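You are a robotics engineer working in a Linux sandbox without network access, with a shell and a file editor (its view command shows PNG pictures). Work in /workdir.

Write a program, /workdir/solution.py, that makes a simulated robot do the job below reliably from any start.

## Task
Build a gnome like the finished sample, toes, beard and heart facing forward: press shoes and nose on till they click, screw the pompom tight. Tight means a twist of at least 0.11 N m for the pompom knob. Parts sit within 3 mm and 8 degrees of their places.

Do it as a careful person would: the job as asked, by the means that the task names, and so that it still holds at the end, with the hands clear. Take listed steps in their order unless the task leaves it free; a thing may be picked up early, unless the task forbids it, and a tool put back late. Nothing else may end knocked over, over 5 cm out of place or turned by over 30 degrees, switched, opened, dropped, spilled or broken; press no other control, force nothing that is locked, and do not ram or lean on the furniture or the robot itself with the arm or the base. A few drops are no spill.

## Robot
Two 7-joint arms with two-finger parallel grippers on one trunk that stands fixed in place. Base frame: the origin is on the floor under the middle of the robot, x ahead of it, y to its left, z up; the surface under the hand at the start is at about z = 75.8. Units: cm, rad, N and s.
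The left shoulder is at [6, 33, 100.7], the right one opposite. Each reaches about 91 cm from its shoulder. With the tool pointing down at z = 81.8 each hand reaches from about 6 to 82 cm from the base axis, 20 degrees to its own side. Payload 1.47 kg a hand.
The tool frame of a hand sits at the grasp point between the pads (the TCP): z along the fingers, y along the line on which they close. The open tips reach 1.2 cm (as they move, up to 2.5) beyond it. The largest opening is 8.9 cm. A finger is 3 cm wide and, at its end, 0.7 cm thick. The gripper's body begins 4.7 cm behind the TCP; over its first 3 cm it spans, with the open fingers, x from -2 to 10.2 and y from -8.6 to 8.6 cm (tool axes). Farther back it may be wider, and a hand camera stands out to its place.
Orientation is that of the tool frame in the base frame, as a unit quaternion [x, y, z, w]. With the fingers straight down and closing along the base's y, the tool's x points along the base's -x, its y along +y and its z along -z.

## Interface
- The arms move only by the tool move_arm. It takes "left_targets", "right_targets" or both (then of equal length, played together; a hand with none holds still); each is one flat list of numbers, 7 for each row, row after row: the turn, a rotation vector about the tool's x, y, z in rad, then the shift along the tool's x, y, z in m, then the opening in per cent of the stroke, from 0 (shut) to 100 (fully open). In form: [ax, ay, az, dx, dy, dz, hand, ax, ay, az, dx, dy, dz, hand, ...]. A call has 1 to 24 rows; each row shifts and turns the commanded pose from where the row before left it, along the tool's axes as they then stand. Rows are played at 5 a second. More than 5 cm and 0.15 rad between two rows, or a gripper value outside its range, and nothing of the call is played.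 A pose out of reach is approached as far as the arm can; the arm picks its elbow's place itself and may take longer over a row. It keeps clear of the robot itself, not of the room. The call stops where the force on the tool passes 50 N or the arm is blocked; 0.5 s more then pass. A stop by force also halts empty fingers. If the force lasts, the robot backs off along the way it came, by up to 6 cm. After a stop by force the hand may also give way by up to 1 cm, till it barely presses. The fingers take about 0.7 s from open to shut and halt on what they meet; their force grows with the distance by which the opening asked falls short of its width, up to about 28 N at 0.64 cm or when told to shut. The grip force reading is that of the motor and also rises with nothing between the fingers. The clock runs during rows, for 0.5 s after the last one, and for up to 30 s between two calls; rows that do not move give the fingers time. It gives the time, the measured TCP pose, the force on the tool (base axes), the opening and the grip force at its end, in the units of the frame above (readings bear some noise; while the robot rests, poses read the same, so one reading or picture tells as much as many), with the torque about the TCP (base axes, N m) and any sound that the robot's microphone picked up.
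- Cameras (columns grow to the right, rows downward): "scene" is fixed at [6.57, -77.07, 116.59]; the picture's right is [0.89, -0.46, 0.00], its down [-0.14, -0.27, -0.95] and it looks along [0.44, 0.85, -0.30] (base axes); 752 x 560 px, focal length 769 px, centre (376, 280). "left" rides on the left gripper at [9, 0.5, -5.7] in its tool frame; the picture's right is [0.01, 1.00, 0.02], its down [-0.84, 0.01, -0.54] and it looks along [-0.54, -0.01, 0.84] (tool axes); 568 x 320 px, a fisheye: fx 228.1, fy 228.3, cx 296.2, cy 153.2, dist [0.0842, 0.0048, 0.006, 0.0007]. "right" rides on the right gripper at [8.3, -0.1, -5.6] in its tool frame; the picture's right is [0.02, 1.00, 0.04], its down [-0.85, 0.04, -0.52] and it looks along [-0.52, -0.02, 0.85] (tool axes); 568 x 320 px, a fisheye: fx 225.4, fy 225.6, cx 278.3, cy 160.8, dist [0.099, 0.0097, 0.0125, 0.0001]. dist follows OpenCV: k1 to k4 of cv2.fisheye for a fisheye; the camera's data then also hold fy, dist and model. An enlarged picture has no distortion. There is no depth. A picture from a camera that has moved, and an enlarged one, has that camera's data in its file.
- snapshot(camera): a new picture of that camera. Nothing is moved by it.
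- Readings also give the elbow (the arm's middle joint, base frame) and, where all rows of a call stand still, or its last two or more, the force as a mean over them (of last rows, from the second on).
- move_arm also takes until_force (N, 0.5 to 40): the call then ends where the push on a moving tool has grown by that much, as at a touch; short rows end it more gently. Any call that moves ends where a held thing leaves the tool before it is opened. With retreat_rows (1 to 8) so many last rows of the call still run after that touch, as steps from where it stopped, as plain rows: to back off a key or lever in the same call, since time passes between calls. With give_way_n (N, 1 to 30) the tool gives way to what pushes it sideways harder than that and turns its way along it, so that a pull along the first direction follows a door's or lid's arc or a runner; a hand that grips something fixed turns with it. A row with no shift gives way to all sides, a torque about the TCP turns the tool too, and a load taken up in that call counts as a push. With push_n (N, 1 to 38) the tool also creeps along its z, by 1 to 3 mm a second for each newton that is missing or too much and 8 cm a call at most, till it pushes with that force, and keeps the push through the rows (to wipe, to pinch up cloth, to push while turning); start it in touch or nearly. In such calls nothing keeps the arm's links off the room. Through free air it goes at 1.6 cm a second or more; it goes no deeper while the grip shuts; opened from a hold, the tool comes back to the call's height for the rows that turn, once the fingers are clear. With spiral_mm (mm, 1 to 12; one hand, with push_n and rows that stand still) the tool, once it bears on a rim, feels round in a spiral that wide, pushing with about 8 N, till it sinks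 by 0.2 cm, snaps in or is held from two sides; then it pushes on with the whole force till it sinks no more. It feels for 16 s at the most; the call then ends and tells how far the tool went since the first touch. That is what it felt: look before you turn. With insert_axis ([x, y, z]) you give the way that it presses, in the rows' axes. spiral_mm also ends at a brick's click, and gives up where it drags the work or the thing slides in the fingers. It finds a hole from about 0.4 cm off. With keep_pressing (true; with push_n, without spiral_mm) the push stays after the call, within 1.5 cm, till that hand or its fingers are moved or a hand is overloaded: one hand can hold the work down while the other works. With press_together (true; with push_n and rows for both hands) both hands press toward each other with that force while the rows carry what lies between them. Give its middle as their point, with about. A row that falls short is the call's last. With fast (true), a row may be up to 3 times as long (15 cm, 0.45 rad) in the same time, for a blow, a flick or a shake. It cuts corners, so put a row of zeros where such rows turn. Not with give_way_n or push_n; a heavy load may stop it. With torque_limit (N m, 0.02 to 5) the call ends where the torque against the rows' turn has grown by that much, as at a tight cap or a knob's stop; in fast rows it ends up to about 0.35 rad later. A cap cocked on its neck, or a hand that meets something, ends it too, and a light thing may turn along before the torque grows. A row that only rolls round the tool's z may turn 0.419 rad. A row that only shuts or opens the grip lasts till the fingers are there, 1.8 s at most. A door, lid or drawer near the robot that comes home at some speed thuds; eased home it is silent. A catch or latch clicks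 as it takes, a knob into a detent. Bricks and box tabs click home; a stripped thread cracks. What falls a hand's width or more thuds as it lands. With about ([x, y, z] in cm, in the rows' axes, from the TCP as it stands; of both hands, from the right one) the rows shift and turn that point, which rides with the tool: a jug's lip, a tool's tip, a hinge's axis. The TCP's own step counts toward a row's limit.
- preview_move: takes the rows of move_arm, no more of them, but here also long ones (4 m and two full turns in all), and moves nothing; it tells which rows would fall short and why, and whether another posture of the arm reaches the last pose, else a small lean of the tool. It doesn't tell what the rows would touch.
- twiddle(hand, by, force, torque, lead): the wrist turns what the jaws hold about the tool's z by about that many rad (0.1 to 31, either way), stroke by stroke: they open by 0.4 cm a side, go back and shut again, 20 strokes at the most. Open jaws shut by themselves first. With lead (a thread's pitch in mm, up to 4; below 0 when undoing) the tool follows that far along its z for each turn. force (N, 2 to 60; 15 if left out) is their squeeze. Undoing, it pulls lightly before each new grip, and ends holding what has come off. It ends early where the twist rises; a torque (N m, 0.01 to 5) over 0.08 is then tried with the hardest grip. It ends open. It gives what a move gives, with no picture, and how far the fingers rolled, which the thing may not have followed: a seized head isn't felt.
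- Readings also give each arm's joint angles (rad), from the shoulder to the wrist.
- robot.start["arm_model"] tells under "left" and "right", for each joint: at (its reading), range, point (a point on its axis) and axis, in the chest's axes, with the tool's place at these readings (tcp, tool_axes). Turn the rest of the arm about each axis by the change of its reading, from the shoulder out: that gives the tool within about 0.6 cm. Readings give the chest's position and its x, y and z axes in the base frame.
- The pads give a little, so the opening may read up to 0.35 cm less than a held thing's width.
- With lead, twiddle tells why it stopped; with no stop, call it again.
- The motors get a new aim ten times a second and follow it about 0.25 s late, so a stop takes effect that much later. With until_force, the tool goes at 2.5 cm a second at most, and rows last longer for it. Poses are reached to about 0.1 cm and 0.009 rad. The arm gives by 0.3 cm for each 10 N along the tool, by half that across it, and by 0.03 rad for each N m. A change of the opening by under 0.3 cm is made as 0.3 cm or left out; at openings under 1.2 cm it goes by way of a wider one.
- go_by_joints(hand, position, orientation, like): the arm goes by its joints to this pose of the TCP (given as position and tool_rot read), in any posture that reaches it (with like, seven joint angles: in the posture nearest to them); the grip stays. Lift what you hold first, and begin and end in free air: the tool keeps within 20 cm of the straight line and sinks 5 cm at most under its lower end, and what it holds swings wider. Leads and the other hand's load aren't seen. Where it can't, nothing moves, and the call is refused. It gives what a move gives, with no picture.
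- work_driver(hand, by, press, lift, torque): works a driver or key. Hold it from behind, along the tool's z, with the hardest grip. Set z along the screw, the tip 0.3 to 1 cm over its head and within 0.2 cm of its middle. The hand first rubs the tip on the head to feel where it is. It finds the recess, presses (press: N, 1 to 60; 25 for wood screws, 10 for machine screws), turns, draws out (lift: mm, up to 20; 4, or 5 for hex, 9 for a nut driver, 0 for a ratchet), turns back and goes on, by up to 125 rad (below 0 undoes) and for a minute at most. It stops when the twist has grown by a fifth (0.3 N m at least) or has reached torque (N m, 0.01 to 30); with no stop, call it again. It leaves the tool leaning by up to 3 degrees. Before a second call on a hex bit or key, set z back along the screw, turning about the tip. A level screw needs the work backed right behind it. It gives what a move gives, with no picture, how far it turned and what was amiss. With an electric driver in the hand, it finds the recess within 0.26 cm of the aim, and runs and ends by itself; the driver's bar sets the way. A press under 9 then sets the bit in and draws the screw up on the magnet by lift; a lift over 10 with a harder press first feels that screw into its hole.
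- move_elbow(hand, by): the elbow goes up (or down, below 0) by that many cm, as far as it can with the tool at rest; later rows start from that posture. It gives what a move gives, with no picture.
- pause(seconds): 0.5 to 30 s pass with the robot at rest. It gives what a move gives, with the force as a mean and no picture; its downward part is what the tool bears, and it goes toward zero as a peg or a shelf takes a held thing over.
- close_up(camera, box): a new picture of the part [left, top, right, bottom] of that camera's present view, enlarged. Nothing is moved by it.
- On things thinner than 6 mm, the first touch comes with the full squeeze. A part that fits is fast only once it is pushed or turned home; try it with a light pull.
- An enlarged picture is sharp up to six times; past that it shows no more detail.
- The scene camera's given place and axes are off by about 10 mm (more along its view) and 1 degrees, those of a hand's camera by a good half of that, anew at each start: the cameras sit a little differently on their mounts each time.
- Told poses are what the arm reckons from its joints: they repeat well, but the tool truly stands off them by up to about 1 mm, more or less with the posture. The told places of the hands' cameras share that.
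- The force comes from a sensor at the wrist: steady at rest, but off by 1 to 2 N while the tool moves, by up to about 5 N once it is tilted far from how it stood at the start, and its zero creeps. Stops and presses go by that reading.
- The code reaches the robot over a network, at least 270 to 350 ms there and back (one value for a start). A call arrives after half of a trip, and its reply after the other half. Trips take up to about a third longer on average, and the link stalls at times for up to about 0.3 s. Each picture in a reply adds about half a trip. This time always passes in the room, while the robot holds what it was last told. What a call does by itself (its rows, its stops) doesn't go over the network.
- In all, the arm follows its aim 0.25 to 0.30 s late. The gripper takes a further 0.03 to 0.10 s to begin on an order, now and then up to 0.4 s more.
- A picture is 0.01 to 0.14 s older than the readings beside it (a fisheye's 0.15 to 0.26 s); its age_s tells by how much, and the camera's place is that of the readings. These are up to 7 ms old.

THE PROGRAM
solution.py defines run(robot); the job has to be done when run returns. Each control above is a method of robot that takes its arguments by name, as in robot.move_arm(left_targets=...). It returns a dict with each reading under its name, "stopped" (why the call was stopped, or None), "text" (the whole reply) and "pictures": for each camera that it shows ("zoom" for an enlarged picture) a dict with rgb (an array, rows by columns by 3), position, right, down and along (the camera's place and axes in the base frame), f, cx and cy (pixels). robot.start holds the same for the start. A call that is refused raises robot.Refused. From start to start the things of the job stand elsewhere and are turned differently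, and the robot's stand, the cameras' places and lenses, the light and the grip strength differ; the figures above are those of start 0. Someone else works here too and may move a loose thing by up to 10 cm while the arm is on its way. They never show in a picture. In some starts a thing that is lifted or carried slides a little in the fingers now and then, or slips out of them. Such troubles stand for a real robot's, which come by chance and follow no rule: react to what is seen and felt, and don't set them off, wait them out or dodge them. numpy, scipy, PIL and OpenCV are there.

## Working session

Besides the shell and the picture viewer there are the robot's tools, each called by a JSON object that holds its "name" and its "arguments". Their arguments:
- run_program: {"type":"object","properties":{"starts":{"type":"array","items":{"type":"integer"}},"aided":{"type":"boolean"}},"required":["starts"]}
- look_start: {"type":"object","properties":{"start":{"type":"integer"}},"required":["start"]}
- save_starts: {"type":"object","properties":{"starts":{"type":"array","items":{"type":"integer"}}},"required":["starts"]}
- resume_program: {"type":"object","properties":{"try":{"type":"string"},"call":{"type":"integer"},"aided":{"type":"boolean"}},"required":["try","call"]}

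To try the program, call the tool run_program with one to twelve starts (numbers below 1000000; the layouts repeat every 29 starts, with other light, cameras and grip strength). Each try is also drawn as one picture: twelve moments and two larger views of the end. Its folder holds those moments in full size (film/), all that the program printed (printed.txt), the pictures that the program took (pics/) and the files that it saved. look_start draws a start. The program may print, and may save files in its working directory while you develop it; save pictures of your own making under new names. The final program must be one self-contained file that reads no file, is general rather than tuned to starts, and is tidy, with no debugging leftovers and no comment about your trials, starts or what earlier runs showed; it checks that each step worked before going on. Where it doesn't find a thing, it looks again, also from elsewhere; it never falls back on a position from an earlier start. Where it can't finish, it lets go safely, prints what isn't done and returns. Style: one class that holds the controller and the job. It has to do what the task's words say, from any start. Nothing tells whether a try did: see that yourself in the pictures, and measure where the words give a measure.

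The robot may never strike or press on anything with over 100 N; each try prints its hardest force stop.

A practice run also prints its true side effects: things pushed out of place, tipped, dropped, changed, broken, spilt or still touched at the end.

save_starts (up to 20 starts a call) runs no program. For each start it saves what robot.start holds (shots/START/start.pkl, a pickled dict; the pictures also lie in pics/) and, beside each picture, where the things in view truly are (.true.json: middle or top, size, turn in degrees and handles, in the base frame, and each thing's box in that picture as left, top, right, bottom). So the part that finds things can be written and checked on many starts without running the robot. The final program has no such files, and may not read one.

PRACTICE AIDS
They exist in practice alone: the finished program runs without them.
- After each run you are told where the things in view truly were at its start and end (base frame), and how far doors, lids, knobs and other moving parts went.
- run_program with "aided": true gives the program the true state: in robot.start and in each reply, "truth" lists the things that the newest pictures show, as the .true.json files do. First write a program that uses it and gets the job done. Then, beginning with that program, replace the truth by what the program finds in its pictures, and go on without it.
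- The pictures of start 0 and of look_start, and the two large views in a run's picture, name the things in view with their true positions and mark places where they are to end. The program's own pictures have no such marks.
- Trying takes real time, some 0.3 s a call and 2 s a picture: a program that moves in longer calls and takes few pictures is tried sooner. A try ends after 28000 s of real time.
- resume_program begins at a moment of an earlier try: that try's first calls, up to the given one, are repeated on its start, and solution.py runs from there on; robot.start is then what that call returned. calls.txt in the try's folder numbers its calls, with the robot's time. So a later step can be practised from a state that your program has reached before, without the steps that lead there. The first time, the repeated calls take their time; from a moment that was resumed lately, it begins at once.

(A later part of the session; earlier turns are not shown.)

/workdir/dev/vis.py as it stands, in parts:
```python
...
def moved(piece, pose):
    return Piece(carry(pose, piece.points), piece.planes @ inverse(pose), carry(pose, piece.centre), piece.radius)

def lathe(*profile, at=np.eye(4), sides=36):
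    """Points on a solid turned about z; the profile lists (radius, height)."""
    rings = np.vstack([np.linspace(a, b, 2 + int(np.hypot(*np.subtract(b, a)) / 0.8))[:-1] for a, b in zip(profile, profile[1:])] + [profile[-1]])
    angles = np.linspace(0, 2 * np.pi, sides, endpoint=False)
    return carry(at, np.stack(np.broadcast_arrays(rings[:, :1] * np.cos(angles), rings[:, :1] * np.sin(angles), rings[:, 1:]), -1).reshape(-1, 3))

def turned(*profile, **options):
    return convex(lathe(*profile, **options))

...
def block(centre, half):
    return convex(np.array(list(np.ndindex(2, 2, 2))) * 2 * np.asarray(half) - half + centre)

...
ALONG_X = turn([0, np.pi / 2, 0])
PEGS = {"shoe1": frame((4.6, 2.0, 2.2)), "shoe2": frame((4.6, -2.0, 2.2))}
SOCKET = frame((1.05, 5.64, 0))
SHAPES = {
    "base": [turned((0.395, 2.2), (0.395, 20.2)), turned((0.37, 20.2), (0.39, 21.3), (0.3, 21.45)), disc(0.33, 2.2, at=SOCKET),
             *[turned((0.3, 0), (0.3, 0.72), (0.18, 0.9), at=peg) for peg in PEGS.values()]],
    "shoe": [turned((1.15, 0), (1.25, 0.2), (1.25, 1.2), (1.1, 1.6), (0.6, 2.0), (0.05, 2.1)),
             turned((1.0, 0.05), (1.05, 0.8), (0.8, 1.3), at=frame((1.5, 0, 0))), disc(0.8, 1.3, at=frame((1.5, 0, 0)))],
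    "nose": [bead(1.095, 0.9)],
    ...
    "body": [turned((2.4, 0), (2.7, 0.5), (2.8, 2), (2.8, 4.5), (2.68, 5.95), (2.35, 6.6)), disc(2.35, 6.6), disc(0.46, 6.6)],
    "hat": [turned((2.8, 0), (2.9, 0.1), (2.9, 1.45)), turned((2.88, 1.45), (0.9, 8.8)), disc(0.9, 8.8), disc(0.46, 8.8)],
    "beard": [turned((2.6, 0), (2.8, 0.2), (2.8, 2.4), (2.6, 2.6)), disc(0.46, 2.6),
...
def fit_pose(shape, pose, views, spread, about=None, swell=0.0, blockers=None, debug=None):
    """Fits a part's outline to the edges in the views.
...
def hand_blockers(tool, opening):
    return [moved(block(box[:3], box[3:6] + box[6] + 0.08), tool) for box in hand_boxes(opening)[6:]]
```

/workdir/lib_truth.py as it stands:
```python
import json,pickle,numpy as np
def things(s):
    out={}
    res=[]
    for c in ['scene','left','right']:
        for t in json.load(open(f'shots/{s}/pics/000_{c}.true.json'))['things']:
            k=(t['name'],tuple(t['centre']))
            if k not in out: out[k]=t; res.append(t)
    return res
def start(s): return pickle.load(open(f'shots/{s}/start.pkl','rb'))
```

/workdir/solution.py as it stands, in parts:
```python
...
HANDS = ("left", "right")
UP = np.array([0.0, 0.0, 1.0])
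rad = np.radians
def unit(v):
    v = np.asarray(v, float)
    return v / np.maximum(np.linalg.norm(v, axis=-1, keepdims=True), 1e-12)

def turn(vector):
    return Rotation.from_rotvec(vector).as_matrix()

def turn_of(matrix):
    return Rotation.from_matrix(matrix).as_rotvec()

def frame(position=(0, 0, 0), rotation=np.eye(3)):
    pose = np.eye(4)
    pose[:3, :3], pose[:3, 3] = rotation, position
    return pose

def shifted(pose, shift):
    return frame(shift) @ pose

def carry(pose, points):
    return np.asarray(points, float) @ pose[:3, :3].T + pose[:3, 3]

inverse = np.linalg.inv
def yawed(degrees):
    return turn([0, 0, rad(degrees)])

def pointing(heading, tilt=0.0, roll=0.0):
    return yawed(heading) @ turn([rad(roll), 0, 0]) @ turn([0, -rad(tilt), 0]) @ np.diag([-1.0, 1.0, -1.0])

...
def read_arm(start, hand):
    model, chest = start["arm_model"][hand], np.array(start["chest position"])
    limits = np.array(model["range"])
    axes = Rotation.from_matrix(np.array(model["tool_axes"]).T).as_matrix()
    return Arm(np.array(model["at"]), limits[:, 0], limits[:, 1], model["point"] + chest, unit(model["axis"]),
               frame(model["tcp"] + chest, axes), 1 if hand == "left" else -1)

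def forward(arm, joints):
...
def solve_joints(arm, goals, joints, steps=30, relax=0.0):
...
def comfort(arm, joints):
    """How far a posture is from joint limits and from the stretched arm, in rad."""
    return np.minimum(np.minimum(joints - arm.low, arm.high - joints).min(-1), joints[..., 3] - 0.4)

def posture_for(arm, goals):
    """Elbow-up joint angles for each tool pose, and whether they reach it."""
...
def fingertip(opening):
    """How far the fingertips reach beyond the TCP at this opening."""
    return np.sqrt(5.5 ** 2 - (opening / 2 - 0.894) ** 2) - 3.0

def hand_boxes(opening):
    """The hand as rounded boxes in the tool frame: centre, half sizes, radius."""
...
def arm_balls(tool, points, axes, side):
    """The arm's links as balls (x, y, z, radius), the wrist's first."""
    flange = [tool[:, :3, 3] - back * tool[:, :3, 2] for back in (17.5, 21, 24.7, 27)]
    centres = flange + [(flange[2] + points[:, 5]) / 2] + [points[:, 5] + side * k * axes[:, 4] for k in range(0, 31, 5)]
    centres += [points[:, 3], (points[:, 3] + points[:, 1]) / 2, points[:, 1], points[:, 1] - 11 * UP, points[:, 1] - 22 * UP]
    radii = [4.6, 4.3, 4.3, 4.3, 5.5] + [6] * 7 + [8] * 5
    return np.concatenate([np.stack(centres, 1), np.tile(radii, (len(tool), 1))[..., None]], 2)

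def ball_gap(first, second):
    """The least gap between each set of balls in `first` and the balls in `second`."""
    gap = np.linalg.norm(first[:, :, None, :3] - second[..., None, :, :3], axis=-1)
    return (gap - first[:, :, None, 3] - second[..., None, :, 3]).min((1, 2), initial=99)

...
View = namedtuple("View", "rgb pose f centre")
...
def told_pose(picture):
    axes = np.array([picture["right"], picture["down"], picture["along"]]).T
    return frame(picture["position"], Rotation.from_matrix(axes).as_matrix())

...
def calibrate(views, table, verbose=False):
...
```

View /workdir/pics/a.png

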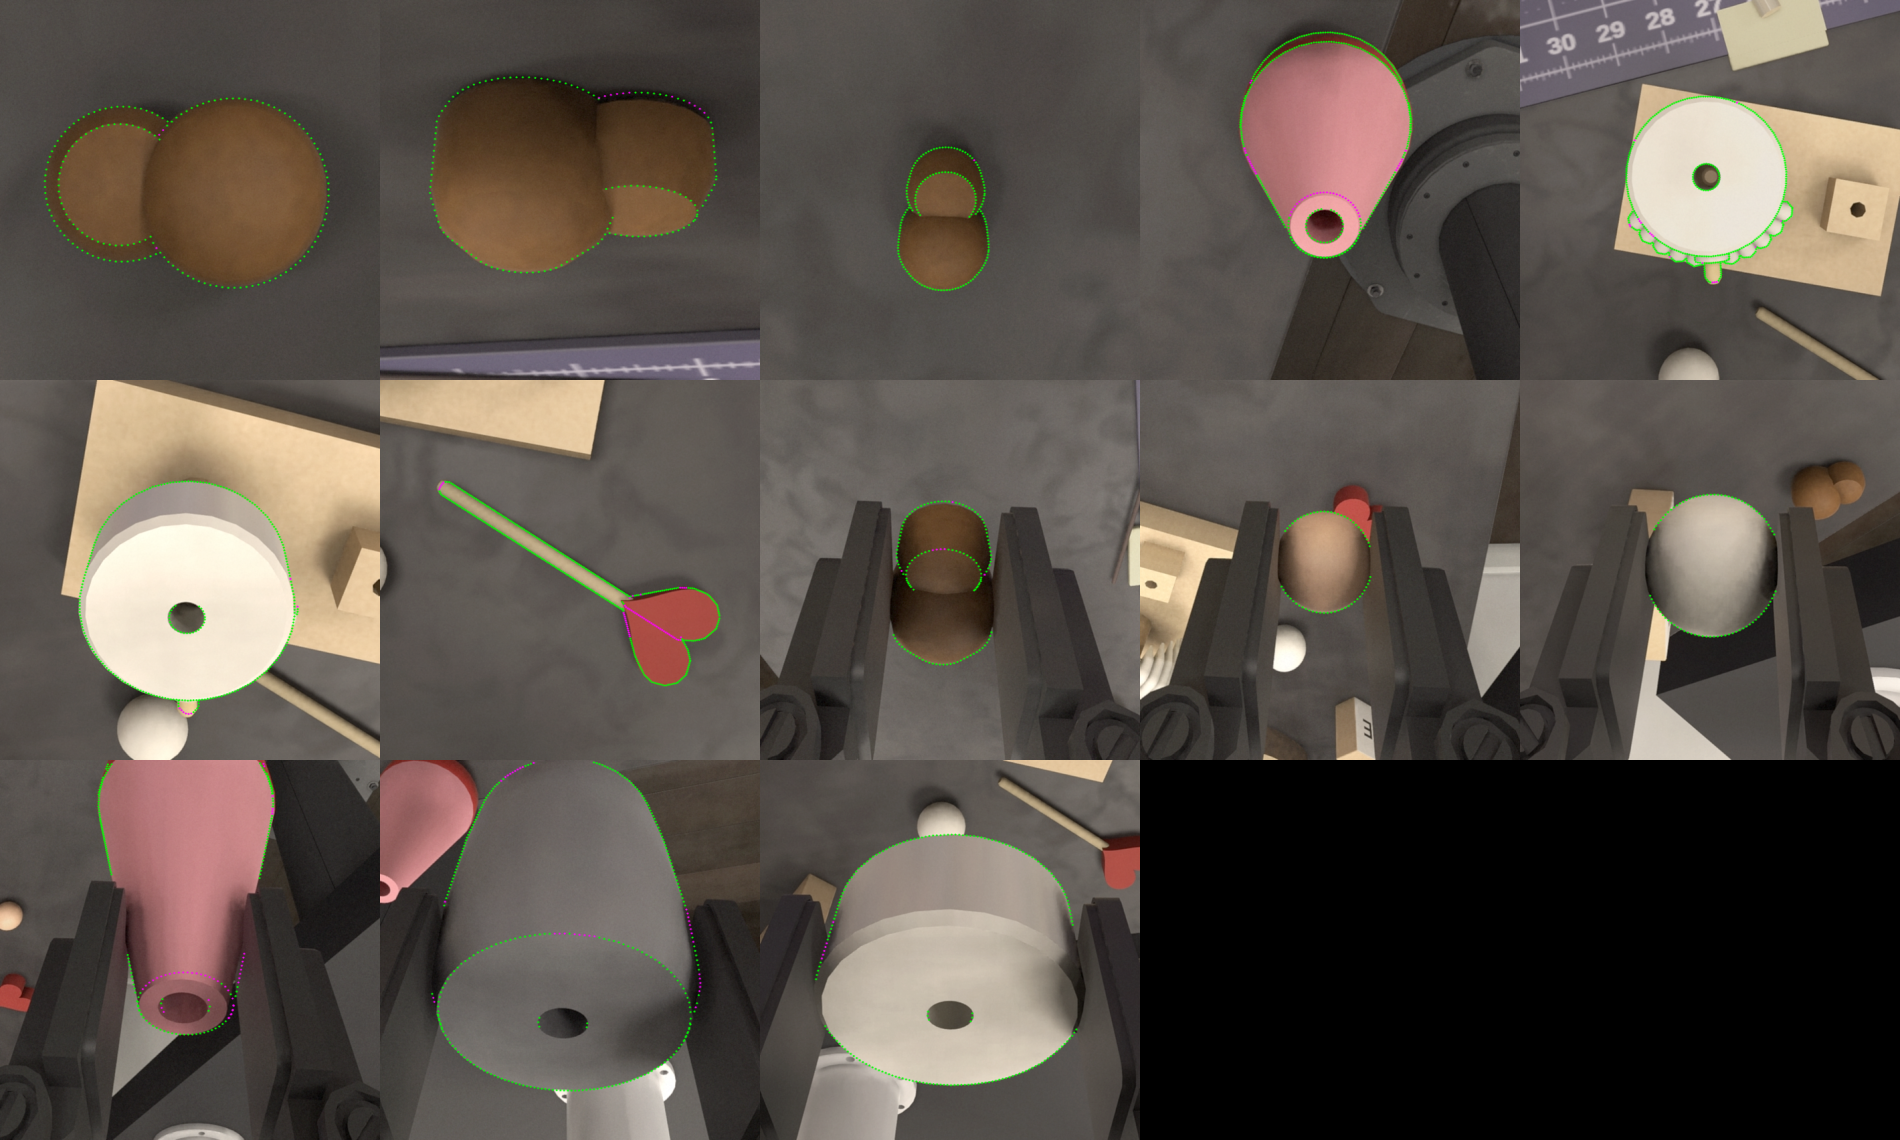

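```bash
cd /workdir/dev; sed -i 's/turned((2.88, 1.45), (0.9, 8.8)), disc(0.9, 8.8)/turned((2.88, 1.45), (0.95, 8.6), (0.8, 8.8)), disc(0.8, 8.8)/' vis.py
cat > geo.py <<'E'
from functools import lru_cache
from scipy.spatial import cKDTree
FULL = 8.88

def box_balls(box):
    """Balls (x, y, z, radius) that fill a rounded box."""
    radius = box[6] + min(box[3:6].min(), 0.5)
    spans = [np.linspace(-half, half, 1 + int(np.ceil(2 * half / max(1.2 * radius, 0.6) - 1e-6))) for half in box[3:6] + box[6] - radius]
    centres = np.stack(np.meshgrid(*spans), -1).reshape(-1, 3) + box[:3]
    return np.c_[centres, np.full(len(centres), radius)]

@lru_cache
def hand_balls(opening):
    """The hand as balls in the tool frame: its body, and its fingers."""
    filled = [box_balls(box) for box in hand_boxes(opening)]
    return np.vstack([filled[k] for k in (0, 1, 2, 3, 4, 5, 9, 13)]), np.vstack([filled[k] for k in (6, 7, 8, 10, 11, 12)])

def place_balls(tools, balls):
    centres = balls[:, :3] @ tools[:, :3, :3].transpose(0, 2, 1) + tools[:, None, :3, 3]
    return np.concatenate([centres, np.broadcast_to(balls[:, 3:], centres.shape[:2] + (1,))], 2)

def room(balls, tree, floor=-np.inf):
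    """The least gap from each set of balls to the tree's points and to the floor."""
    gap = np.minimum(tree.query(balls[..., :3], distance_upper_bound=11)[0], balls[..., 2] - floor)
    return (gap - balls[..., 3]).min(-1, initial=9)

def thinned(points, spacing):
    return points[np.unique(np.floor(points / spacing), axis=0, return_index=True)[1]]

def skin(pieces):
    """Points all over the surface of the pieces."""
    triangles = np.vstack([piece.points[ConvexHull(piece.points).simplices] for piece in pieces])
    shares = np.array([(a, b, 8 - a - b) for a in range(9) for b in range(9 - a)]) / 8
    return thinned((shares @ triangles).reshape(-1, 3), 0.4)

SLICE = turned((7.1, 0), (7.1, 2.15))
SKINS = {name: skin(shape + [SLICE] * (name == "base")) for name, shape in SHAPES.items()}

Grasp = namedtuple("Grasp", "tool width cost")

def pinch(width, height, lowest, heading, tilt, cost=0.0, ahead=0.0):
    """A grasp across a part's z axis at that height, with the fingertips no lower than `lowest`."""
    sin, cos = abs(np.sin(rad(tilt))), np.cos(rad(tilt))
    depth = (height - lowest - (1.5 - ahead * np.sign(tilt)) * sin + 0.45 * (sin + cos - 1)) / cos
    rotation = pointing(heading, tilt)
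    return Grasp(frame(height * UP - rotation @ [ahead, 0, fingertip(width) - depth], rotation), width, cost)

def stick_grasp(tilt):
    """The corners of the fingers on the heart's stick, so that it can be stood up."""
    rotation = pointing(180, tilt)
    corner = rotation @ [-1.05, 0, fingertip(0.6) - 0.45]
    return Grasp(frame([0, 0, 6.6] - corner, rotation), 0.6, abs(tilt - 45) / 60)

GRASPS = {
    "shoe": [pinch(2.5, 1.1, 0.45, 180, tilt, abs(tilt - 5) / 50, -0.5) for tilt in (0, 7, 14, 21)]
            + [pinch(2.5, 1.1, 0.45, 0, tilt, 0.3 + abs(tilt) / 50, 0.5) for tilt in (0, -7, -14)],
    "nose": [pinch(2.2, 0.9, 0.35, 0, tilt, abs(tilt) / 50, 0.03 * tilt) for tilt in (0, 12, -12, 24, -24)],
    "pompom": [pinch(3.0, 1.3, 0.5, 0, tilt, abs(tilt) / 20) for tilt in (0, 15, -15)],
    "body": [pinch(5.6, 3.9, 2.3, 0, tilt, abs(tilt - 42) / 50, -0.3) for tilt in (38, 42, 46, 50)],
    "hat": [pinch(4.2, 4.8, 4.2, 0, tilt, abs(tilt) / 20) for tilt in (0, 10, -10)],
    "beard": [pinch(5.6, 1.7, 0.6, back + off, tilt, abs(tilt - 42) / 50 + abs(off) / 100, -0.3)
              for back in (0, 180) for off in (0, 15, -15, 30, -30) for tilt in (38, 42, 46)],
    "heart": [stick_grasp(tilt) for tilt in (45, 35, 55)],
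}
NOSE_GRASPS = [pinch(5.6, 1.5, 0.55, heading, tilt, abs(tilt) / 50) for heading in (0, 180) for tilt in (0, 12, -12, 24, -24)]
SEATS = {**PEGS, "body": frame((0, 0, 2.2)), "beard": frame((0, 0, 8.8)), "hat": frame((0, 0, 11.4)), "pompom": frame((0, 0, 20.2)),
         "heart": SOCKET @ frame((0, 0, 0.4)), "nose": frame((3.1, 0, 1.4), ALONG_X)}
SYMMETRY = {"shoe": 1, "beard": 1, "heart": 2, "body": 24, "hat": 24, "nose": 24, "pompom": 24}

def kind(name):
    return name.rstrip("12")

def alike(name, pose):
    """The poses in which the part looks the same."""
    count = SYMMETRY[kind(name)]
    return np.array([pose @ frame(rotation=yawed(360 * k / count)) for k in range(count)])

def penalty(margin, enough):
    return np.where(margin > 0, np.maximum(1 - margin / enough, 0) ** 2, np.inf)
E
cat > job.py <<'E'
LEVER = np.array([55, 55, 35, 45, 25, 28, 12])
SURVEY = [(38, 36, 115, -45, 30, 0), (36, 12, 112, 35, 42, 0), (47, 2, 116, 100, 10, 10), (45, 12, 117, 165, 0, 0),
          (66, 10, 116, 180, 5, -15), (66, 34, 117, 200, 8, 15), (44, 38, 117, 190, 0, 0), (50, 28, 114, 265, 22, -10)]
Reach = namedtuple("Reach", "cost hand grasp pose joints")

class Trouble(Exception):
    """A step did not go as planned."""

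class GnomeBuilder:
    def __init__(self, robot):
        self.robot, self.state = robot, robot.start
        self.arm = {h: read_arm(robot.start, h) for h in HANDS}
        self.aim = {h: self.tool(h) for h in HANDS}
        self.opening = {h: FULL for h in HANDS}
        self.lens = {h: robot.start["pictures"][h] for h in HANDS}
        self.mount = {h: inverse(self.tool(h)) @ told_pose(self.lens[h]) for h in HANDS}
        self.fix = {h: np.eye(4) for h in HANDS}
        self.table = 76.0
        self.floor = 101.0
        self.parent, self.local, self.swell = {}, {}, {}
        self.clutter = np.array([[0.0, 0.0, 0.0]])

    # ---- what is where

    def tool(self, hand):
        return frame(self.state[hand + "_position"], Rotation.from_quat(self.state[hand + "_tool_rot"]).as_matrix())

    def joints(self, hand):
        return np.array(self.state[hand + "_joint angles"])

    def width(self, hand):
        return self.state[hand + "_grip_width"]

    def pose(self, name):
        if name is None or name in HANDS:
            return self.tool(name) if name else np.eye(4)
        return self.pose(self.parent[name]) @ self.local[name]

    def attach(self, name, parent, pose=None):
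        self.local[name] = inverse(self.pose(parent)) @ (self.pose(name) if pose is None else pose)
        self.parent[name] = parent

    def family(self, name):
        """The thing and all that rides on it."""
        return [name] + [member for child in self.parent if self.parent[child] == name for member in self.family(child)]

    def pieces(self, names, origin=None):
        back = inverse(self.pose(origin))
        return [moved(piece, back @ self.pose(name)) for name in names for piece in SHAPES[kind(name)]]

    def surface(self, names, origin=None):
        back = inverse(self.pose(origin))
        return np.vstack([np.zeros((0, 3))] + [carry(back @ self.pose(name), SKINS[kind(name)]) for name in names])

    def obstacles(self, without=()):
        away = [member for name in (*without, *HANDS) for member in self.family(name)]
        return cKDTree(np.vstack([self.clutter, self.surface([name for name in self.parent if name not in away])]))

    # ---- moving

    def call(self, control, **arguments):
        self.state = getattr(self.robot, control)(**arguments)
        return self.state

    def resync(self, hand, slack=0.16):
        miss = inverse(self.aim[hand]) @ self.tool(hand)
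        if np.linalg.norm(miss[:3, 3]) > slack or np.linalg.norm(turn_of(miss[:3, :3])) > 0.012:
            self.aim[hand] = self.tool(hand)

    def move(self, hand, goal, step=2.5, rest=1, opening=None, **options):
        """A straight move of the tool; tells whether it was stopped."""
        if opening is not None:
            self.opening[hand] = min(opening, FULL)
        begin, grip = self.aim[hand], 100 * self.opening[hand] / FULL
        shift, twist = goal[:3, 3] - begin[:3, 3], turn_of(begin[:3, :3].T @ goal[:3, :3])
        count = int(np.ceil(max(np.linalg.norm(shift) / step, np.linalg.norm(twist) / 0.12, 1e-6)))
        rows = [[*twist / count, *(shift / count / 100) @ begin[:3, :3] @ turn(twist * k / count), grip] for k in range(count)]
        rows += [[0] * 6 + [grip]] * rest
        for first in range(0, len(rows), 24):
            targets = [float(value) for row in rows[first:first + 24] for value in row]
            if self.call("move_arm", **{hand + "_targets": targets}, **options)["stopped"]:
                self.aim[hand] = self.tool(hand)
                return True
        self.aim[hand] = goal
        self.resync(hand)
        return False

    def settle(self, hand, goal):
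        """Moves to the goal and works off what the joints fall short by."""
        self.move(hand, goal)
        for _ in range(3):
            miss = goal[:3, 3] - self.tool(hand)[:3, 3]
            if np.linalg.norm(miss) < 0.05:
                break
            self.move(hand, shifted(self.aim[hand], 0.7 * miss))

    def grip(self, hand, opening):
        self.move(hand, self.aim[hand], rest=0, opening=opening)
        return self.width(hand)

    def rough_balls(self, hand, tools, links):
        local = np.array([(0, 0, -1, 3.5), (0, 4, -6, 4.5), (0, -4, -6, 4.5), (0, 0, -12, 6), (9, 0, -8, 2.5), (0, 3.5, -1, 3), (0, -3.5, -1, 3)])
        return np.concatenate([place_balls(tools, local), links], 1)

    def posed(self, hand, joints):
        tools, points, axes = forward(self.arm[hand], joints)
        return tools, arm_balls(tools, points, axes, self.arm[hand].side)

    def clearance(self, hand, joints, tree):
        """The least gap between the arm, with what it holds, and all else, in each posture."""
        other = HANDS[hand == "left"]
        tools, links = self.posed(hand, joints)
        load = thinned(self.surface(self.family(hand)[1:], hand), 1.0)
        fine = np.vstack([*hand_balls(round(self.width(hand), 1)), np.c_[load, np.full(len(load), 0.3)]])
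        rough = self.rough_balls(hand, tools, links)
        neighbour = self.rough_balls(other, *self.posed(other, self.joints(other)))[0]
        return np.min([room(np.concatenate([place_balls(tools, fine), links[:, :12]], 1), tree, self.floor),
                       ball_gap(rough, neighbour), ball_gap(rough[:, :7], links[:, 12:])], 0)

    def route(self, hand, goal):
        """Joint-space way points to the goal posture that keep clear of everything."""
        arm, here, tree = self.arm[hand], self.joints(hand), self.obstacles()
        ends = np.minimum(self.clearance(hand, np.array([here, goal]), tree) - 0.3, 2.5)
        def clear(way):
            path = np.vstack([np.linspace(a, b, 2 + int(np.abs((b - a) * LEVER).sum() / 2.5)) for a, b in zip(way, way[1:])])
            gone = np.cumsum(np.r_[0, np.abs(np.diff(path, axis=0) * LEVER).sum(1)])
            need = np.minimum(np.minimum(ends[0] + 0.05 * gone, ends[1] + 0.05 * (gone[-1] - gone)), 2.5)
            return all((self.clearance(hand, path[::skip], tree) >= need[::skip]).all() for skip in (6, 1))
        back = np.array([0, -1, 0, 0, 0, 0, 0])
        ways = [[here, goal]]
        for lift in (0.1, 0.2, 0.35, 0.5):
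            ways += [[here, (here + goal) / 2 + lift * back, goal], [here, here + lift * back, goal + lift * back, goal]]
        chance = np.random.default_rng(0)
        for _ in range(200):
            ways.append([here, *[end + chance.uniform(0, 0.5) * back + chance.normal(0, 0.2, 7) for end in (here, goal)], goal])
        low = np.maximum(arm.low + 0.1, [-9, -1.05, -9, -9, -9, -9, -9])
        for way in ways:
            way = [here, *[np.clip(via, low, arm.high - 0.1) for via in way[1:-1]], goal]
            if clear(way):
                return way
        raise Trouble("no clear way for the %s arm" % hand)

    def travel(self, hand, goal, posture=None):
        arm = self.arm[hand]
        (posture,), (reached,) = posture_for(arm, goal[None]) if posture is None else solve_joints(arm, goal[None], [posture], 15)
        if not reached:
            raise Trouble("out of the %s arm's reach" % hand)
        way = self.route(hand, posture)
        hops = [q for a, b in zip(way, way[1:]) for q in np.linspace(a, b, 2 + int(np.abs((b - a) * LEVER).sum() / 90))[1:]]
        for pose, joints in zip([*forward(arm, np.array(hops))[0][:-1], goal], hops):
            try:
                self.call("go_by_joints", hand=hand, position=pose[:3, 3].tolist(), like=joints.tolist(),
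                          orientation=Rotation.from_matrix(pose[:3, :3]).as_quat().tolist())
            except self.robot.Refused as refusal:
                raise Trouble(str(refusal))
            self.aim[hand] = pose
            self.resync(hand)
            if self.state["stopped"]:
                raise Trouble(self.state["stopped"])

    def park(self, hand):
        side = self.arm[hand].side
        rest = frame([30, 44 * side, 112], pointing(-90 * side))
        if np.linalg.norm(self.tool(hand) - rest) > 1:
            self.travel(hand, rest)

    # ---- looking

    def camera(self, hand):
        return self.tool(hand) @ self.mount[hand] @ self.fix[hand]

    def picture(self, hand, box):
        shot = self.robot.close_up(camera=hand, box=[float(edge) for edge in box])["pictures"]["zoom"]
        return View(shot["rgb"], told_pose(shot) @ self.fix[hand], shot["f"], np.array([shot["cx"], shot["cy"]]) - 0.5)

    def look(self, hand, points, margin):
        """An enlarged picture that holds the points with that margin, as far as the lens sees."""
        lens, local = self.lens[hand], carry(inverse(self.camera(hand)), points)
        angle = np.arctan2(np.hypot(local[:, 0], local[:, 1]), local[:, 2])
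        bent = angle * np.polyval([*lens["dist"][::-1], 1], angle ** 2)
        pixels = unit(local[:, :2]) * bent[:, None] * lens["f"] + [lens["cx"], lens["cy"]]
        pad, size = lens["f"] * margin / np.linalg.norm(local, axis=1, keepdims=True), np.array(lens["rgb"].shape[1::-1])
        low, high = np.clip((pixels - pad).min(0), 0, size), np.clip((pixels + pad).max(0), 0, size)
        half = np.clip((high - low).max() / 2, 35, 150)
        middle = np.clip((low + high) / 2, half, size - half)
        return self.picture(hand, [*middle - half, *middle + half])

    def sight(self, hand, name, margin=1.5):
        """A picture of the thing, and what may stand in front of it."""
        names = self.family(name)
        others = self.pieces([other for other in self.parent if other not in names])
        fingers = [piece for h in HANDS for piece in hand_blockers(self.tool(h), self.width(h))]
        return self.look(hand, self.surface(names), margin), others + fingers

    def refine(self, name, sights, spread, about=None, swell=0.0):
        views, blockers = zip(*sights)
        return fit_pose(self.pieces(self.family(name), name), self.pose(name), views, spread, about, swell, blockers)

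    def measure(self, hand, name, spread):
        """Places the thing anew by two pictures from either side of where the hand is."""
        middle, sights = self.aim[hand], []
        for side in (-3, 3):
            self.move(hand, middle @ frame((0, side, 0)))
            sights.append(self.sight(hand, name))
        self.move(hand, middle, rest=0)
        about = self.pose(name) if self.parent[name] else frame(self.surface([name]).mean(0))
        fit = self.refine(name, sights, spread, about)
        if fit.support < 0.55:
            raise Trouble("the %s is not where it was" % kind(name))
        self.attach(name, self.parent[name], fit.pose)

    def check_hold(self, hand, name, fresh=False):
        """Finds how the part sits in the fingers."""
        spread = [0.01, 0.01, 0.1, 0.03, 0.1, 0.03, 0.03] if fresh else [0.005, 0.08, 0.02, 0.2, 0.02, 0.2, 0.002]
        about = frame(carry(self.tool(hand), [0, 0, fingertip(self.width(hand)) - 0.8]), self.tool(hand)[:3, :3])
        if fresh:
            about[:3, :3] = self.pose(name)[:3, :3] @ yawed(np.degrees(np.arctan2(*(about[:3, 1] @ self.pose(name)[:3, :3])[[1, 0]])) - 90)
        fit = self.refine(name, [self.sight(hand, name, 0.8)], spread, about, 0.0 if fresh else self.swell[name])
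        if fit.support < 0.5:
            raise Trouble("the %s is not in the hand as it should be" % kind(name))
        self.attach(name, hand, fit.pose)
        self.swell[name] = fit.swell

    def viewpoint(self, hand, position, heading, slant, roll=0):
        """The tool pose that puts its camera at the position, looking `slant` degrees from straight down."""
        rotation = pointing(heading, slant - 32, roll)
        return frame(position - rotation @ self.mount[hand][:3, 3], rotation)

    def survey(self):
        views = {}
        for hand in HANDS:
            self.park(hand)
        for hand in HANDS:
            side, views[hand] = self.arm[hand].side, []
            for x, y, z, heading, slant, roll in SURVEY:
                self.travel(hand, self.viewpoint(hand, np.array([x, side * y, z]), side * heading, slant, side * roll))
                lens = self.lens[hand]
                views[hand].append(self.picture(hand, [lens["cx"] - 140, lens["cy"] - 140, lens["cx"] + 140, lens["cy"] + 140]))
            self.park(hand)
        for hand in HANDS:
            self.fix[hand], cloud = calibrate(views[hand], self.table, True)
        return views

    # ---- planning

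    def run_cost(self, hand, lows, highs, opening, tree):
        """How awkward the straight run between each pair of tool poses is, and the posture to begin it in."""
        arm, cost = self.arm[hand], np.full(len(lows), np.inf)
        upper, reached = posture_for(arm, highs)
        lower, also = solve_joints(arm, lows, upper, 12)
        easy = np.minimum(comfort(arm, upper), comfort(arm, lower))
        keep = np.flatnonzero(reached & also & (easy > 0.05) & (np.abs(upper - lower).max(1) < 1.0))
        if len(keep):
            body, fingers = hand_balls(round(opening, 1))
            gaps = []
            for share in (0, 0.2, 0.6, 1):
                tools, links = self.posed(hand, lower[keep] + share * (upper - lower)[keep])
                tools[:, :3] = (lows + share * (highs - lows))[keep, :3]
                gaps.append([room(place_balls(tools, fingers), tree), room(place_balls(tools, body), tree, self.table),
                             room(links[:, :12], tree, self.table), ball_gap(self.rough_balls(hand, tools, links)[:, :7], links[:, 12:])])
            finger, body, link, own = np.min(gaps, 0)
            cost[keep] = (penalty(finger + 0.3, 1.5) + 3 * penalty(body - 0.3, 2.5) + 2 * penalty(link + 0.3, 3) + penalty(own, 4)
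                          + 2 * penalty(easy[keep] - 0.05, 0.4) + 0.02 * np.abs(upper[keep, 6]))
        return cost, upper

    def reaches(self, hand, name, poses, grasps, way, spare):
        """For each grasp, the best of the part's poses to take it from or bring it to; `way` leads from there to free air."""
        lows = (poses[:, None] @ np.array([grasp.tool for grasp in grasps])).reshape(-1, 4, 4)
        cost, joints = self.run_cost(hand, lows, way(lows), grasps[0].width + spare, self.obstacles([name]))
        cost, joints = cost.reshape(len(poses), -1), joints.reshape(len(poses), -1, 7)
        return [Reach(cost[k, g] + grasps[g].cost, hand, grasps[g], poses[k], joints[k, g]) for g, k in enumerate(cost.argmin(0))]

    def hover(self, name):
        """The way from a grasp on the loose part to where it is looked at."""
        rise = {"body": 6.5, "hat": 7.5, "beard": 7.0}.get(name, 5.5)
        return lambda tools: frame(rise * UP) @ tools @ frame((0, 0, -2))

    def seat(self, name):
        return self.pose("beard" if name == "nose" else "base") @ SEATS[name]

    def above(self, name):
        """The way from the seated part to where its place is looked at."""
        rise = 24.0 - SEATS[name][2, 3] if name in ("body", "beard", "hat", "pompom") else 6.0
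        return lambda tools: frame(rise * self.seat(name)[:3, 2]) @ tools

    def plan(self, name):
        grasps, pairs = GRASPS[kind(name)], []
        for hand in HANDS:
            takes = self.reaches(hand, name, alike(name, self.pose(name)), grasps, self.hover(name), 1.8)
            gives = self.reaches(hand, name, alike(name, self.seat(name)), grasps, self.above(name), 0.5)
            pairs += [pair for pair in zip(takes, gives) if name != "pompom" or pair[0].grasp is grasps[0]]
        take, give = min(pairs, key=lambda pair: pair[0].cost + pair[1].cost)
        if np.isinf(take.cost + give.cost):
            raise Trouble("no hand can bring the %s to its place" % kind(name))
        return take, give

    # ---- handling

    def pick(self, name, take):
        hand, grasp = take.hand, take.grasp
        self.park(HANDS[hand == "left"]) if not self.family(HANDS[hand == "left"])[1:] else None
        self.attach(name, None, take.pose)
        self.grip(hand, FULL)
        self.travel(hand, self.hover(name)(take.pose @ grasp.tool), take.joints)
        turning = 0.1 if SYMMETRY[kind(name)] < 3 else 0.001
        self.measure(hand, name, [0.003, 0.003, turning, 0.4, 0.4, 0.15, 0.01])
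        goal = self.pose(name) @ grasp.tool
        self.move(hand, self.hover(name)(goal), opening=grasp.width + 1.8, rest=0)
        self.move(hand, shifted(goal, 0.8 * UP), rest=0)
        self.settle(hand, goal)
        if abs(self.grip(hand, 0) - grasp.width) > 0.5:
            raise Trouble("missed the %s" % kind(name))
        self.attach(name, hand)
        self.check_hold(hand, name, fresh=True)
        self.move(hand, shifted(self.aim[hand], 7 * UP), step=1.5)

    def holding(self, name, pose):
        """The tool pose that brings the held part to that pose."""
        return pose @ inverse(self.local[name])

    def bring(self, name, give):
        """Carries the held part over its place and measures both; gives the pose that it is to end in."""
        hand, host = give.hand, "beard" if name == "nose" else "base"
        spin = inverse(self.seat(name)) @ give.pose
        self.travel(hand, self.above(name)(self.holding(name, give.pose)), give.joints)
        self.measure(hand, host, [0.003, 0.003, 0.03, 0.3, 0.3, 0.15, 0.01])
        self.check_hold(hand, name)
        return self.seat(name) @ spin

    def release(self, hand, name, parent, way):
        self.attach(name, parent)
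        self.grip(hand, self.width(hand) + 0.7)
        self.move(hand, way(self.aim[hand]), step=1.5)
E
cat > aid.py <<'E'
def column(xy,z0,z1,r):
    return lathe(*[(0.01,z1),(r,z1),(r,z0)],at=frame((*xy,0)),sides=int(8+r*8))
KEYS={'log slice base':'base','gnome body':'body','gnome beard':'beard','gnome hat':'hat','heart pick':'heart','gnome shoe':'shoe','gnome nose':'nose','pompom knob':'pompom','finished sample gnome':'sample','drying stand':'stand','sample sign':'sign'}
def truth_poses(T):
    out={}
    for t in T:
        key=KEYS.get(t['name'])
        if key is None or 'size' not in t: continue
        if key=='shoe': key='shoe2' if 'shoe1' in out else 'shoe1'
        p=frame((*t['centre'][:2],t['foot_top_z'][0]),yawed(t['yaw']-90))
        if key[:4]=='shoe': p=p@frame((-0.65,0,0))
        if key=='beard': p=p@frame((-0.6,0,4.3))
        if key=='heart': p=frame(t['centre'],p[:3,:3]@ALONG_X)@frame((0,0,-5.95))
        out[key]=p
    return out
def use_truth(c,T):
    P=truth_poses(T); z=c.table=c.floor=P['base'][2,3]; cl=[]
    for n,p in P.items():
        if kind(n) in SHAPES: c.attach(n,None,p)
    if 'sample' in P: cl+=[column(P['sample'][:2,3],z,z+12,7),column(P['sample'][:2,3],z+12,z+23,3)]
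    if 'sign' in P: cl+=[carry(P['sign'],skin([block((0,0,2),np.array((1.1,4.5,2)))]))]
    cl+=[carry(P['stand'],skin([block((0,0,.7),np.array((4,6.5,.7)))]))]
    for t in T:
        if t['name'] not in KEYS and 'size' in t and t['foot_top_z'][1]>z and t['size'][0]<12: cl.append(column(t['centre'][:2],z,t['foot_top_z'][1],min(t['size'][:2])/2))
    c.clutter=np.vstack(cl)
def yaw_of(p): return np.degrees(np.arctan2(p[1,0],p[0,0]))
class Dev(GnomeBuilder):
    def __init__(self,robot):
        self.log,self.pics,self.fits,self.n=[],[],[],0
        super().__init__(robot)
    def call(self,control,**a):
        r=super().call(control,**a); self.n+=1
        self.log.append((self.n,control,a,{k:v for k,v in r.items() if k!='pictures'}))
        extra=[l for l in r['text'].split('\n') if l.strip() and not l.startswith(('t:','left_','right_','chest','left joints','right joints'))]
        if extra:
            h=a.get('hand') or ('left' if 'left_targets' in a else 'right'); self.show(h,'   ',extra)
        return r
    def show(self,h,tag='',extra=()):
        r=self.state
        print(tag,'#%d t%.0f'%(self.n,r['t']),h[0],np.array(r[h+'_position']),'F',r[h+'_contact_force'],'T',r[h+'_ft_torque'],'w',r[h+'_grip_width'],*extra)
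    def picture(self,hand,box):
        v=super().picture(hand,box); self.n+=1
        self.pics.append(dict(view=tuple(v),tag='#%d'%self.n,hand=hand,tool={h:self.tool(h) for h in HANDS},width={h:self.width(h) for h in HANDS},fix=self.fix[hand],t=self.state['t']))
        return v
    def refine(self,name,sights,spread,about=None,swell=0.0):
        views,blockers=zip(*sights); dbg={}; before=self.pose(name); shape=self.pieces(self.family(name),name)
        f=fit_pose(shape,before,views,spread,about,swell,blockers,dbg)
        idx=[[k for k,p in enumerate(self.pics) if p['view'][0] is v.rgb][0] for v in views]
        self.fits.append(dict(name=name,idx=idx,before=before,fit=tuple(f),dbg=dbg,spread=spread,about=about,swell=swell,poses={n:self.pose(n) for n in self.parent},family=self.family(name)))
        d=inverse(before)@f.pose
        print(' fit%d'%(len(self.fits)-1),'#%d'%self.n,name,self.parent[name],f.pose[:3,3].round(2),'%.1f'%yaw_of(f.pose),'d',d[:3,3].round(2),np.degrees(turn_of(d[:3,:3])).round(1),'sw %.3f sup %.2f len %.0f'%f[1:])
        return f
    def save(self):
        pickle.dump({'pics':self.pics,'log':self.log,'start':self.robot.start,'fix':self.fix,'mount':self.mount,'fits':self.fits},open('data.pkl','wb'))
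E
cat > t_plan.py <<'E'
import sys; sys.path.insert(0,'/workdir')
for f in 'core vis geo job aid'.split(): exec(open(f'/workdir/dev/{f}.py').read())
import os; os.chdir('/workdir')
from lib_truth import things,start
class R: pass
for s in map(int,sys.argv[1:]) if sys.argv[1:] else range(29):
    r=R(); r.start=start(s); c=GnomeBuilder(r); use_truth(c,things(s)); o=f'{s:2d}'; t=time.time()
    for n in ('shoe1','shoe2','body','beard','heart','hat','pompom'):
        if n not in c.parent: continue
        if n=='beard': c.attach('nose','beard',c.seat('nose'))
        try:
            a,b=c.plan(n); o+=f" {n}:{a.hand[0]}{[g is a.grasp for g in GRASPS[kind(n)]].index(True)} {a.cost:.1f}+{b.cost:.1f}"
        except Trouble:
            G=GRASPS[kind(n)]
            o+=f" {n}:--"+''.join(h[0] for h in HANDS if min(x.cost for x in c.reaches(h,n,alike(n,c.pose(n)),G,c.hover(n),1.8))<99)+'/'+''.join(h[0] for h in HANDS if min(x.cost for x in c.reaches(h,n,alike(n,c.seat(n)),G[:1] if n=='pompom' else G,c.above(n),.5))<99)
        c.attach(n,'base',c.seat(n))
    print(o,'%.1fs'%(time.time()-t))
E
python t_plan.py
```

```text
 0 shoe1:r3 0.3+0.6 shoe2:r2 0.5+0.8 body:r1 0.0+0.1 beard:l1 0.0+0.0 heart:r2 0.2+1.3 hat:l0 0.0+1.0 pompom:l0 0.0+0.0 2.5s
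 1 shoe1:r2 1.9+0.9 shoe2:r3 0.4+0.6 body:r1 0.0+0.2 beard:l16 0.0+0.1 heart:l0 1.0+1.9 hat:r0 0.0+1.0 pompom:l0 0.0+0.0 2.6s
 2 shoe1:l2 1.4+0.7 shoe2:r3 2.5+0.7 body:r1 0.0+0.1 beard:l16 0.1+0.1 heart:r2 0.2+0.9 hat:l0 0.0+1.0 pompom:r0 0.0+0.0 4.0s
 3 shoe1:r3 0.4+0.5 shoe2:l3 0.4+0.6 body:r1 0.0+0.1 beard:l7 0.2+0.2 heart:r2 1.4+0.9 hat:r0 0.0+1.0 pompom:r0 0.0+0.0 2.7s
 4 shoe1:l2 1.2+0.7 shoe2:l2 1.7+0.8 body:r1 0.0+0.1 beard:l16 0.0+0.1 heart:r2 0.2+0.9 hat:r0 0.0+1.0 pompom:r0 0.0+0.0 3.8s
 5 shoe1:l3 0.4+0.6 shoe2:r3 0.3+0.6 body:r1 0.0+0.1 beard:l16 0.2+0.1 heart:l2 0.2+1.3 hat:r0 0.0+1.0 pompom:r0 0.0+0.0 3.6s
 6 shoe1:r5 0.9+2.2 shoe2:r2 0.4+1.1 body:r1 0.0+0.1 beard:r7 0.2+0.2 heart:r2 0.2+0.9 hat:r0 0.6+1.0 pompom:l0 0.0+0.3 3.1s
 7 shoe1:r5 0.4+2.2 shoe2:l3 0.3+0.6 body:l1 0.0+0.1 beard:r16 0.0+0.1 heart:l2 0.2+1.3 hat:r0 0.0+1.0 pompom:r0 0.0+0.0 3.6s
 8 shoe1:r2 1.3+0.7 shoe2:r2 0.3+0.8 body:r1 0.0+0.1 beard:l17 0.1+0.2 heart:l2 0.2+1.6 hat:r0 0.0+1.5 pompom:r0 0.4+0.0 2.1s
 9 shoe1:l3 0.4+0.6 shoe2:l3 0.3+0.6 body:r1 0.0+0.1 beard:l16 0.1+0.1 heart:--/lr hat:r0 0.0+1.0 pompom:r0 0.5+0.0 2.2sTraceback (most recent call last):
  File "/workdir/dev/t_plan.py", line 7, in <module>
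    r=R(); r.start=start(s); c=GnomeBuilder(r); use_truth(c,things(s)); o=f'{s:2d}'; t=time.time()
                                                ~~~~~~~~~^^^^^^^^^^^^^
  File "<string>", line 22, in use_truth
KeyError: 'stand'
```

```bash
cd /workdir/dev; sed -i "s/^    cl+=\[carry(P\['stand'\]/    if 'stand' in P: cl+=[carry(P['stand']/" aid.py; python t_plan.py $(seq 10 28)
```

```text
10 shoe1:r3 0.5+1.3 shoe2:--/lr body:r1 0.0+0.2 beard:--lr/lr heart:--r/l hat:--r/l pompom:--r/ 2.9s
11 shoe1:r2 0.2+0.7 shoe2:r1 0.1+2.6 body:r1 0.0+0.1 beard:l17 0.2+0.1 heart:l0 0.0+1.9 hat:r2 0.5+1.1 pompom:r0 0.0+0.4 1.5s
12 shoe1:l2 0.2+0.7 shoe2:r2 0.2+0.8 body:r1 0.0+0.1 beard:l1 0.2+0.1 heart:r2 0.2+0.9 hat:r0 0.0+1.0 pompom:l0 0.0+0.0 2.4s
13 shoe1:--/lr shoe2:r3 0.4+0.6 body:r1 0.2+0.1 beard:l16 0.3+0.1 heart:--/lr hat:r0 0.0+1.1 pompom:r0 0.0+0.0 1.8s
14 shoe1:r3 0.3+0.6 shoe2:r3 0.4+0.6 body:r1 0.0+0.2 beard:l16 0.0+0.1 heart:r2 1.4+0.9 hat:r0 0.0+1.0 pompom:l0 0.5+0.0 2.8s
15 shoe1:l3 0.3+0.6 shoe2:r1 0.1+2.3 body:r1 0.0+0.1 beard:l19 0.2+0.2 heart:l2 0.2+0.9 hat:r0 0.0+1.0 pompom:r0 0.0+0.0 1.7s
16 shoe1:r3 0.4+0.6 shoe2:--/lr body:l1 0.0+0.1 beard:r16 0.0+0.1 heart:r2 0.2+0.9 hat:l0 0.0+1.0 pompom:r0 0.0+0.0 2.7s
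17 shoe1:r2 1.6+0.7 shoe2:r2 1.4+0.8 body:r1 0.0+0.2 beard:r16 0.0+0.1 heart:r2 0.2+1.3 hat:r0 0.0+1.0 pompom:l0 0.0+0.0 2.7s
18 shoe1:l3 0.3+0.6 shoe2:l3 0.4+0.6 body:l1 0.0+0.2 beard:l16 0.0+0.0 heart:r2 0.2+0.9 hat:l0 0.0+1.0 pompom:r0 1.5+0.0 2.7s
19 shoe1:r1 0.4+2.2 shoe2:r3 0.3+0.6 body:r1 0.0+0.2 beard:r16 0.0+0.0 heart:r2 2.3+0.9 hat:r0 0.2+1.0 pompom:r0 0.0+0.0 3.8s
20 shoe1:r5 1.2+2.2 shoe2:l2 0.2+1.3 body:l1 0.0+0.1 beard:l1 0.1+0.0 heart:r2 0.4+2.1 hat:r0 0.0+1.0 pompom:r0 0.0+0.0 2.8s
21 shoe1:l2 0.4+0.7 shoe2:l5 0.9+2.7 body:r1 0.0+0.1 beard:r16 0.0+0.0 heart:r2 0.2+1.1 hat:r0 0.0+1.0 pompom:r0 0.0+0.0 2.5s
22 shoe1:r2 0.6+0.7 shoe2:r2 1.4+0.8 body:r1 0.0+0.1 beard:l17 0.1+0.1 heart:r2 0.2+1.3 hat:r2 0.5+1.2 pompom:r0 0.3+0.0 2.0s
23 shoe1:r4 2.0+2.9 shoe2:l5 0.5+2.7 body:r1 0.0+0.1 beard:r19 0.2+0.2 heart:r2 0.2+0.9 hat:r0 0.0+1.0 pompom:l0 0.0+0.0 2.5s
24 shoe1:r5 0.5+2.2 shoe2:r2 0.2+0.8 body:r1 0.0+0.1 beard:r13 0.3+0.3 heart:r2 0.2+0.9 hat:r0 0.0+1.0 pompom:r0 0.0+0.0 2.3s
25 shoe1:r3 0.4+0.6 shoe2:r3 0.3+0.6 body:r1 0.0+0.1 beard:r16 0.0+0.1 heart:--/lr hat:r0 0.0+1.0 pompom:r0 0.0+0.0 2.9s
26 shoe1:l3 0.3+0.6 shoe2:r2 2.0+0.8 body:r1 0.0+0.1 beard:r16 0.1+0.1 heart:l2 0.2+1.4 hat:r0 0.0+1.0 pompom:r0 0.0+0.0 2.4s
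27 shoe1:l2 0.2+0.7 shoe2:r3 0.3+0.6 body:r1 0.0+0.1 beard:r16 0.1+0.1 heart:r0 0.3+1.7 hat:l0 0.0+1.0 pompom:l0 0.4+0.0 2.9s
28 shoe1:l2 0.4+0.7 shoe2:r3 0.4+0.7 body:r1 0.0+0.1 beard:l4 0.2+0.2 heart:l2 1.2+1.3 hat:l0 0.0+1.0 pompom:r0 0.0+0.0 3.3s
```

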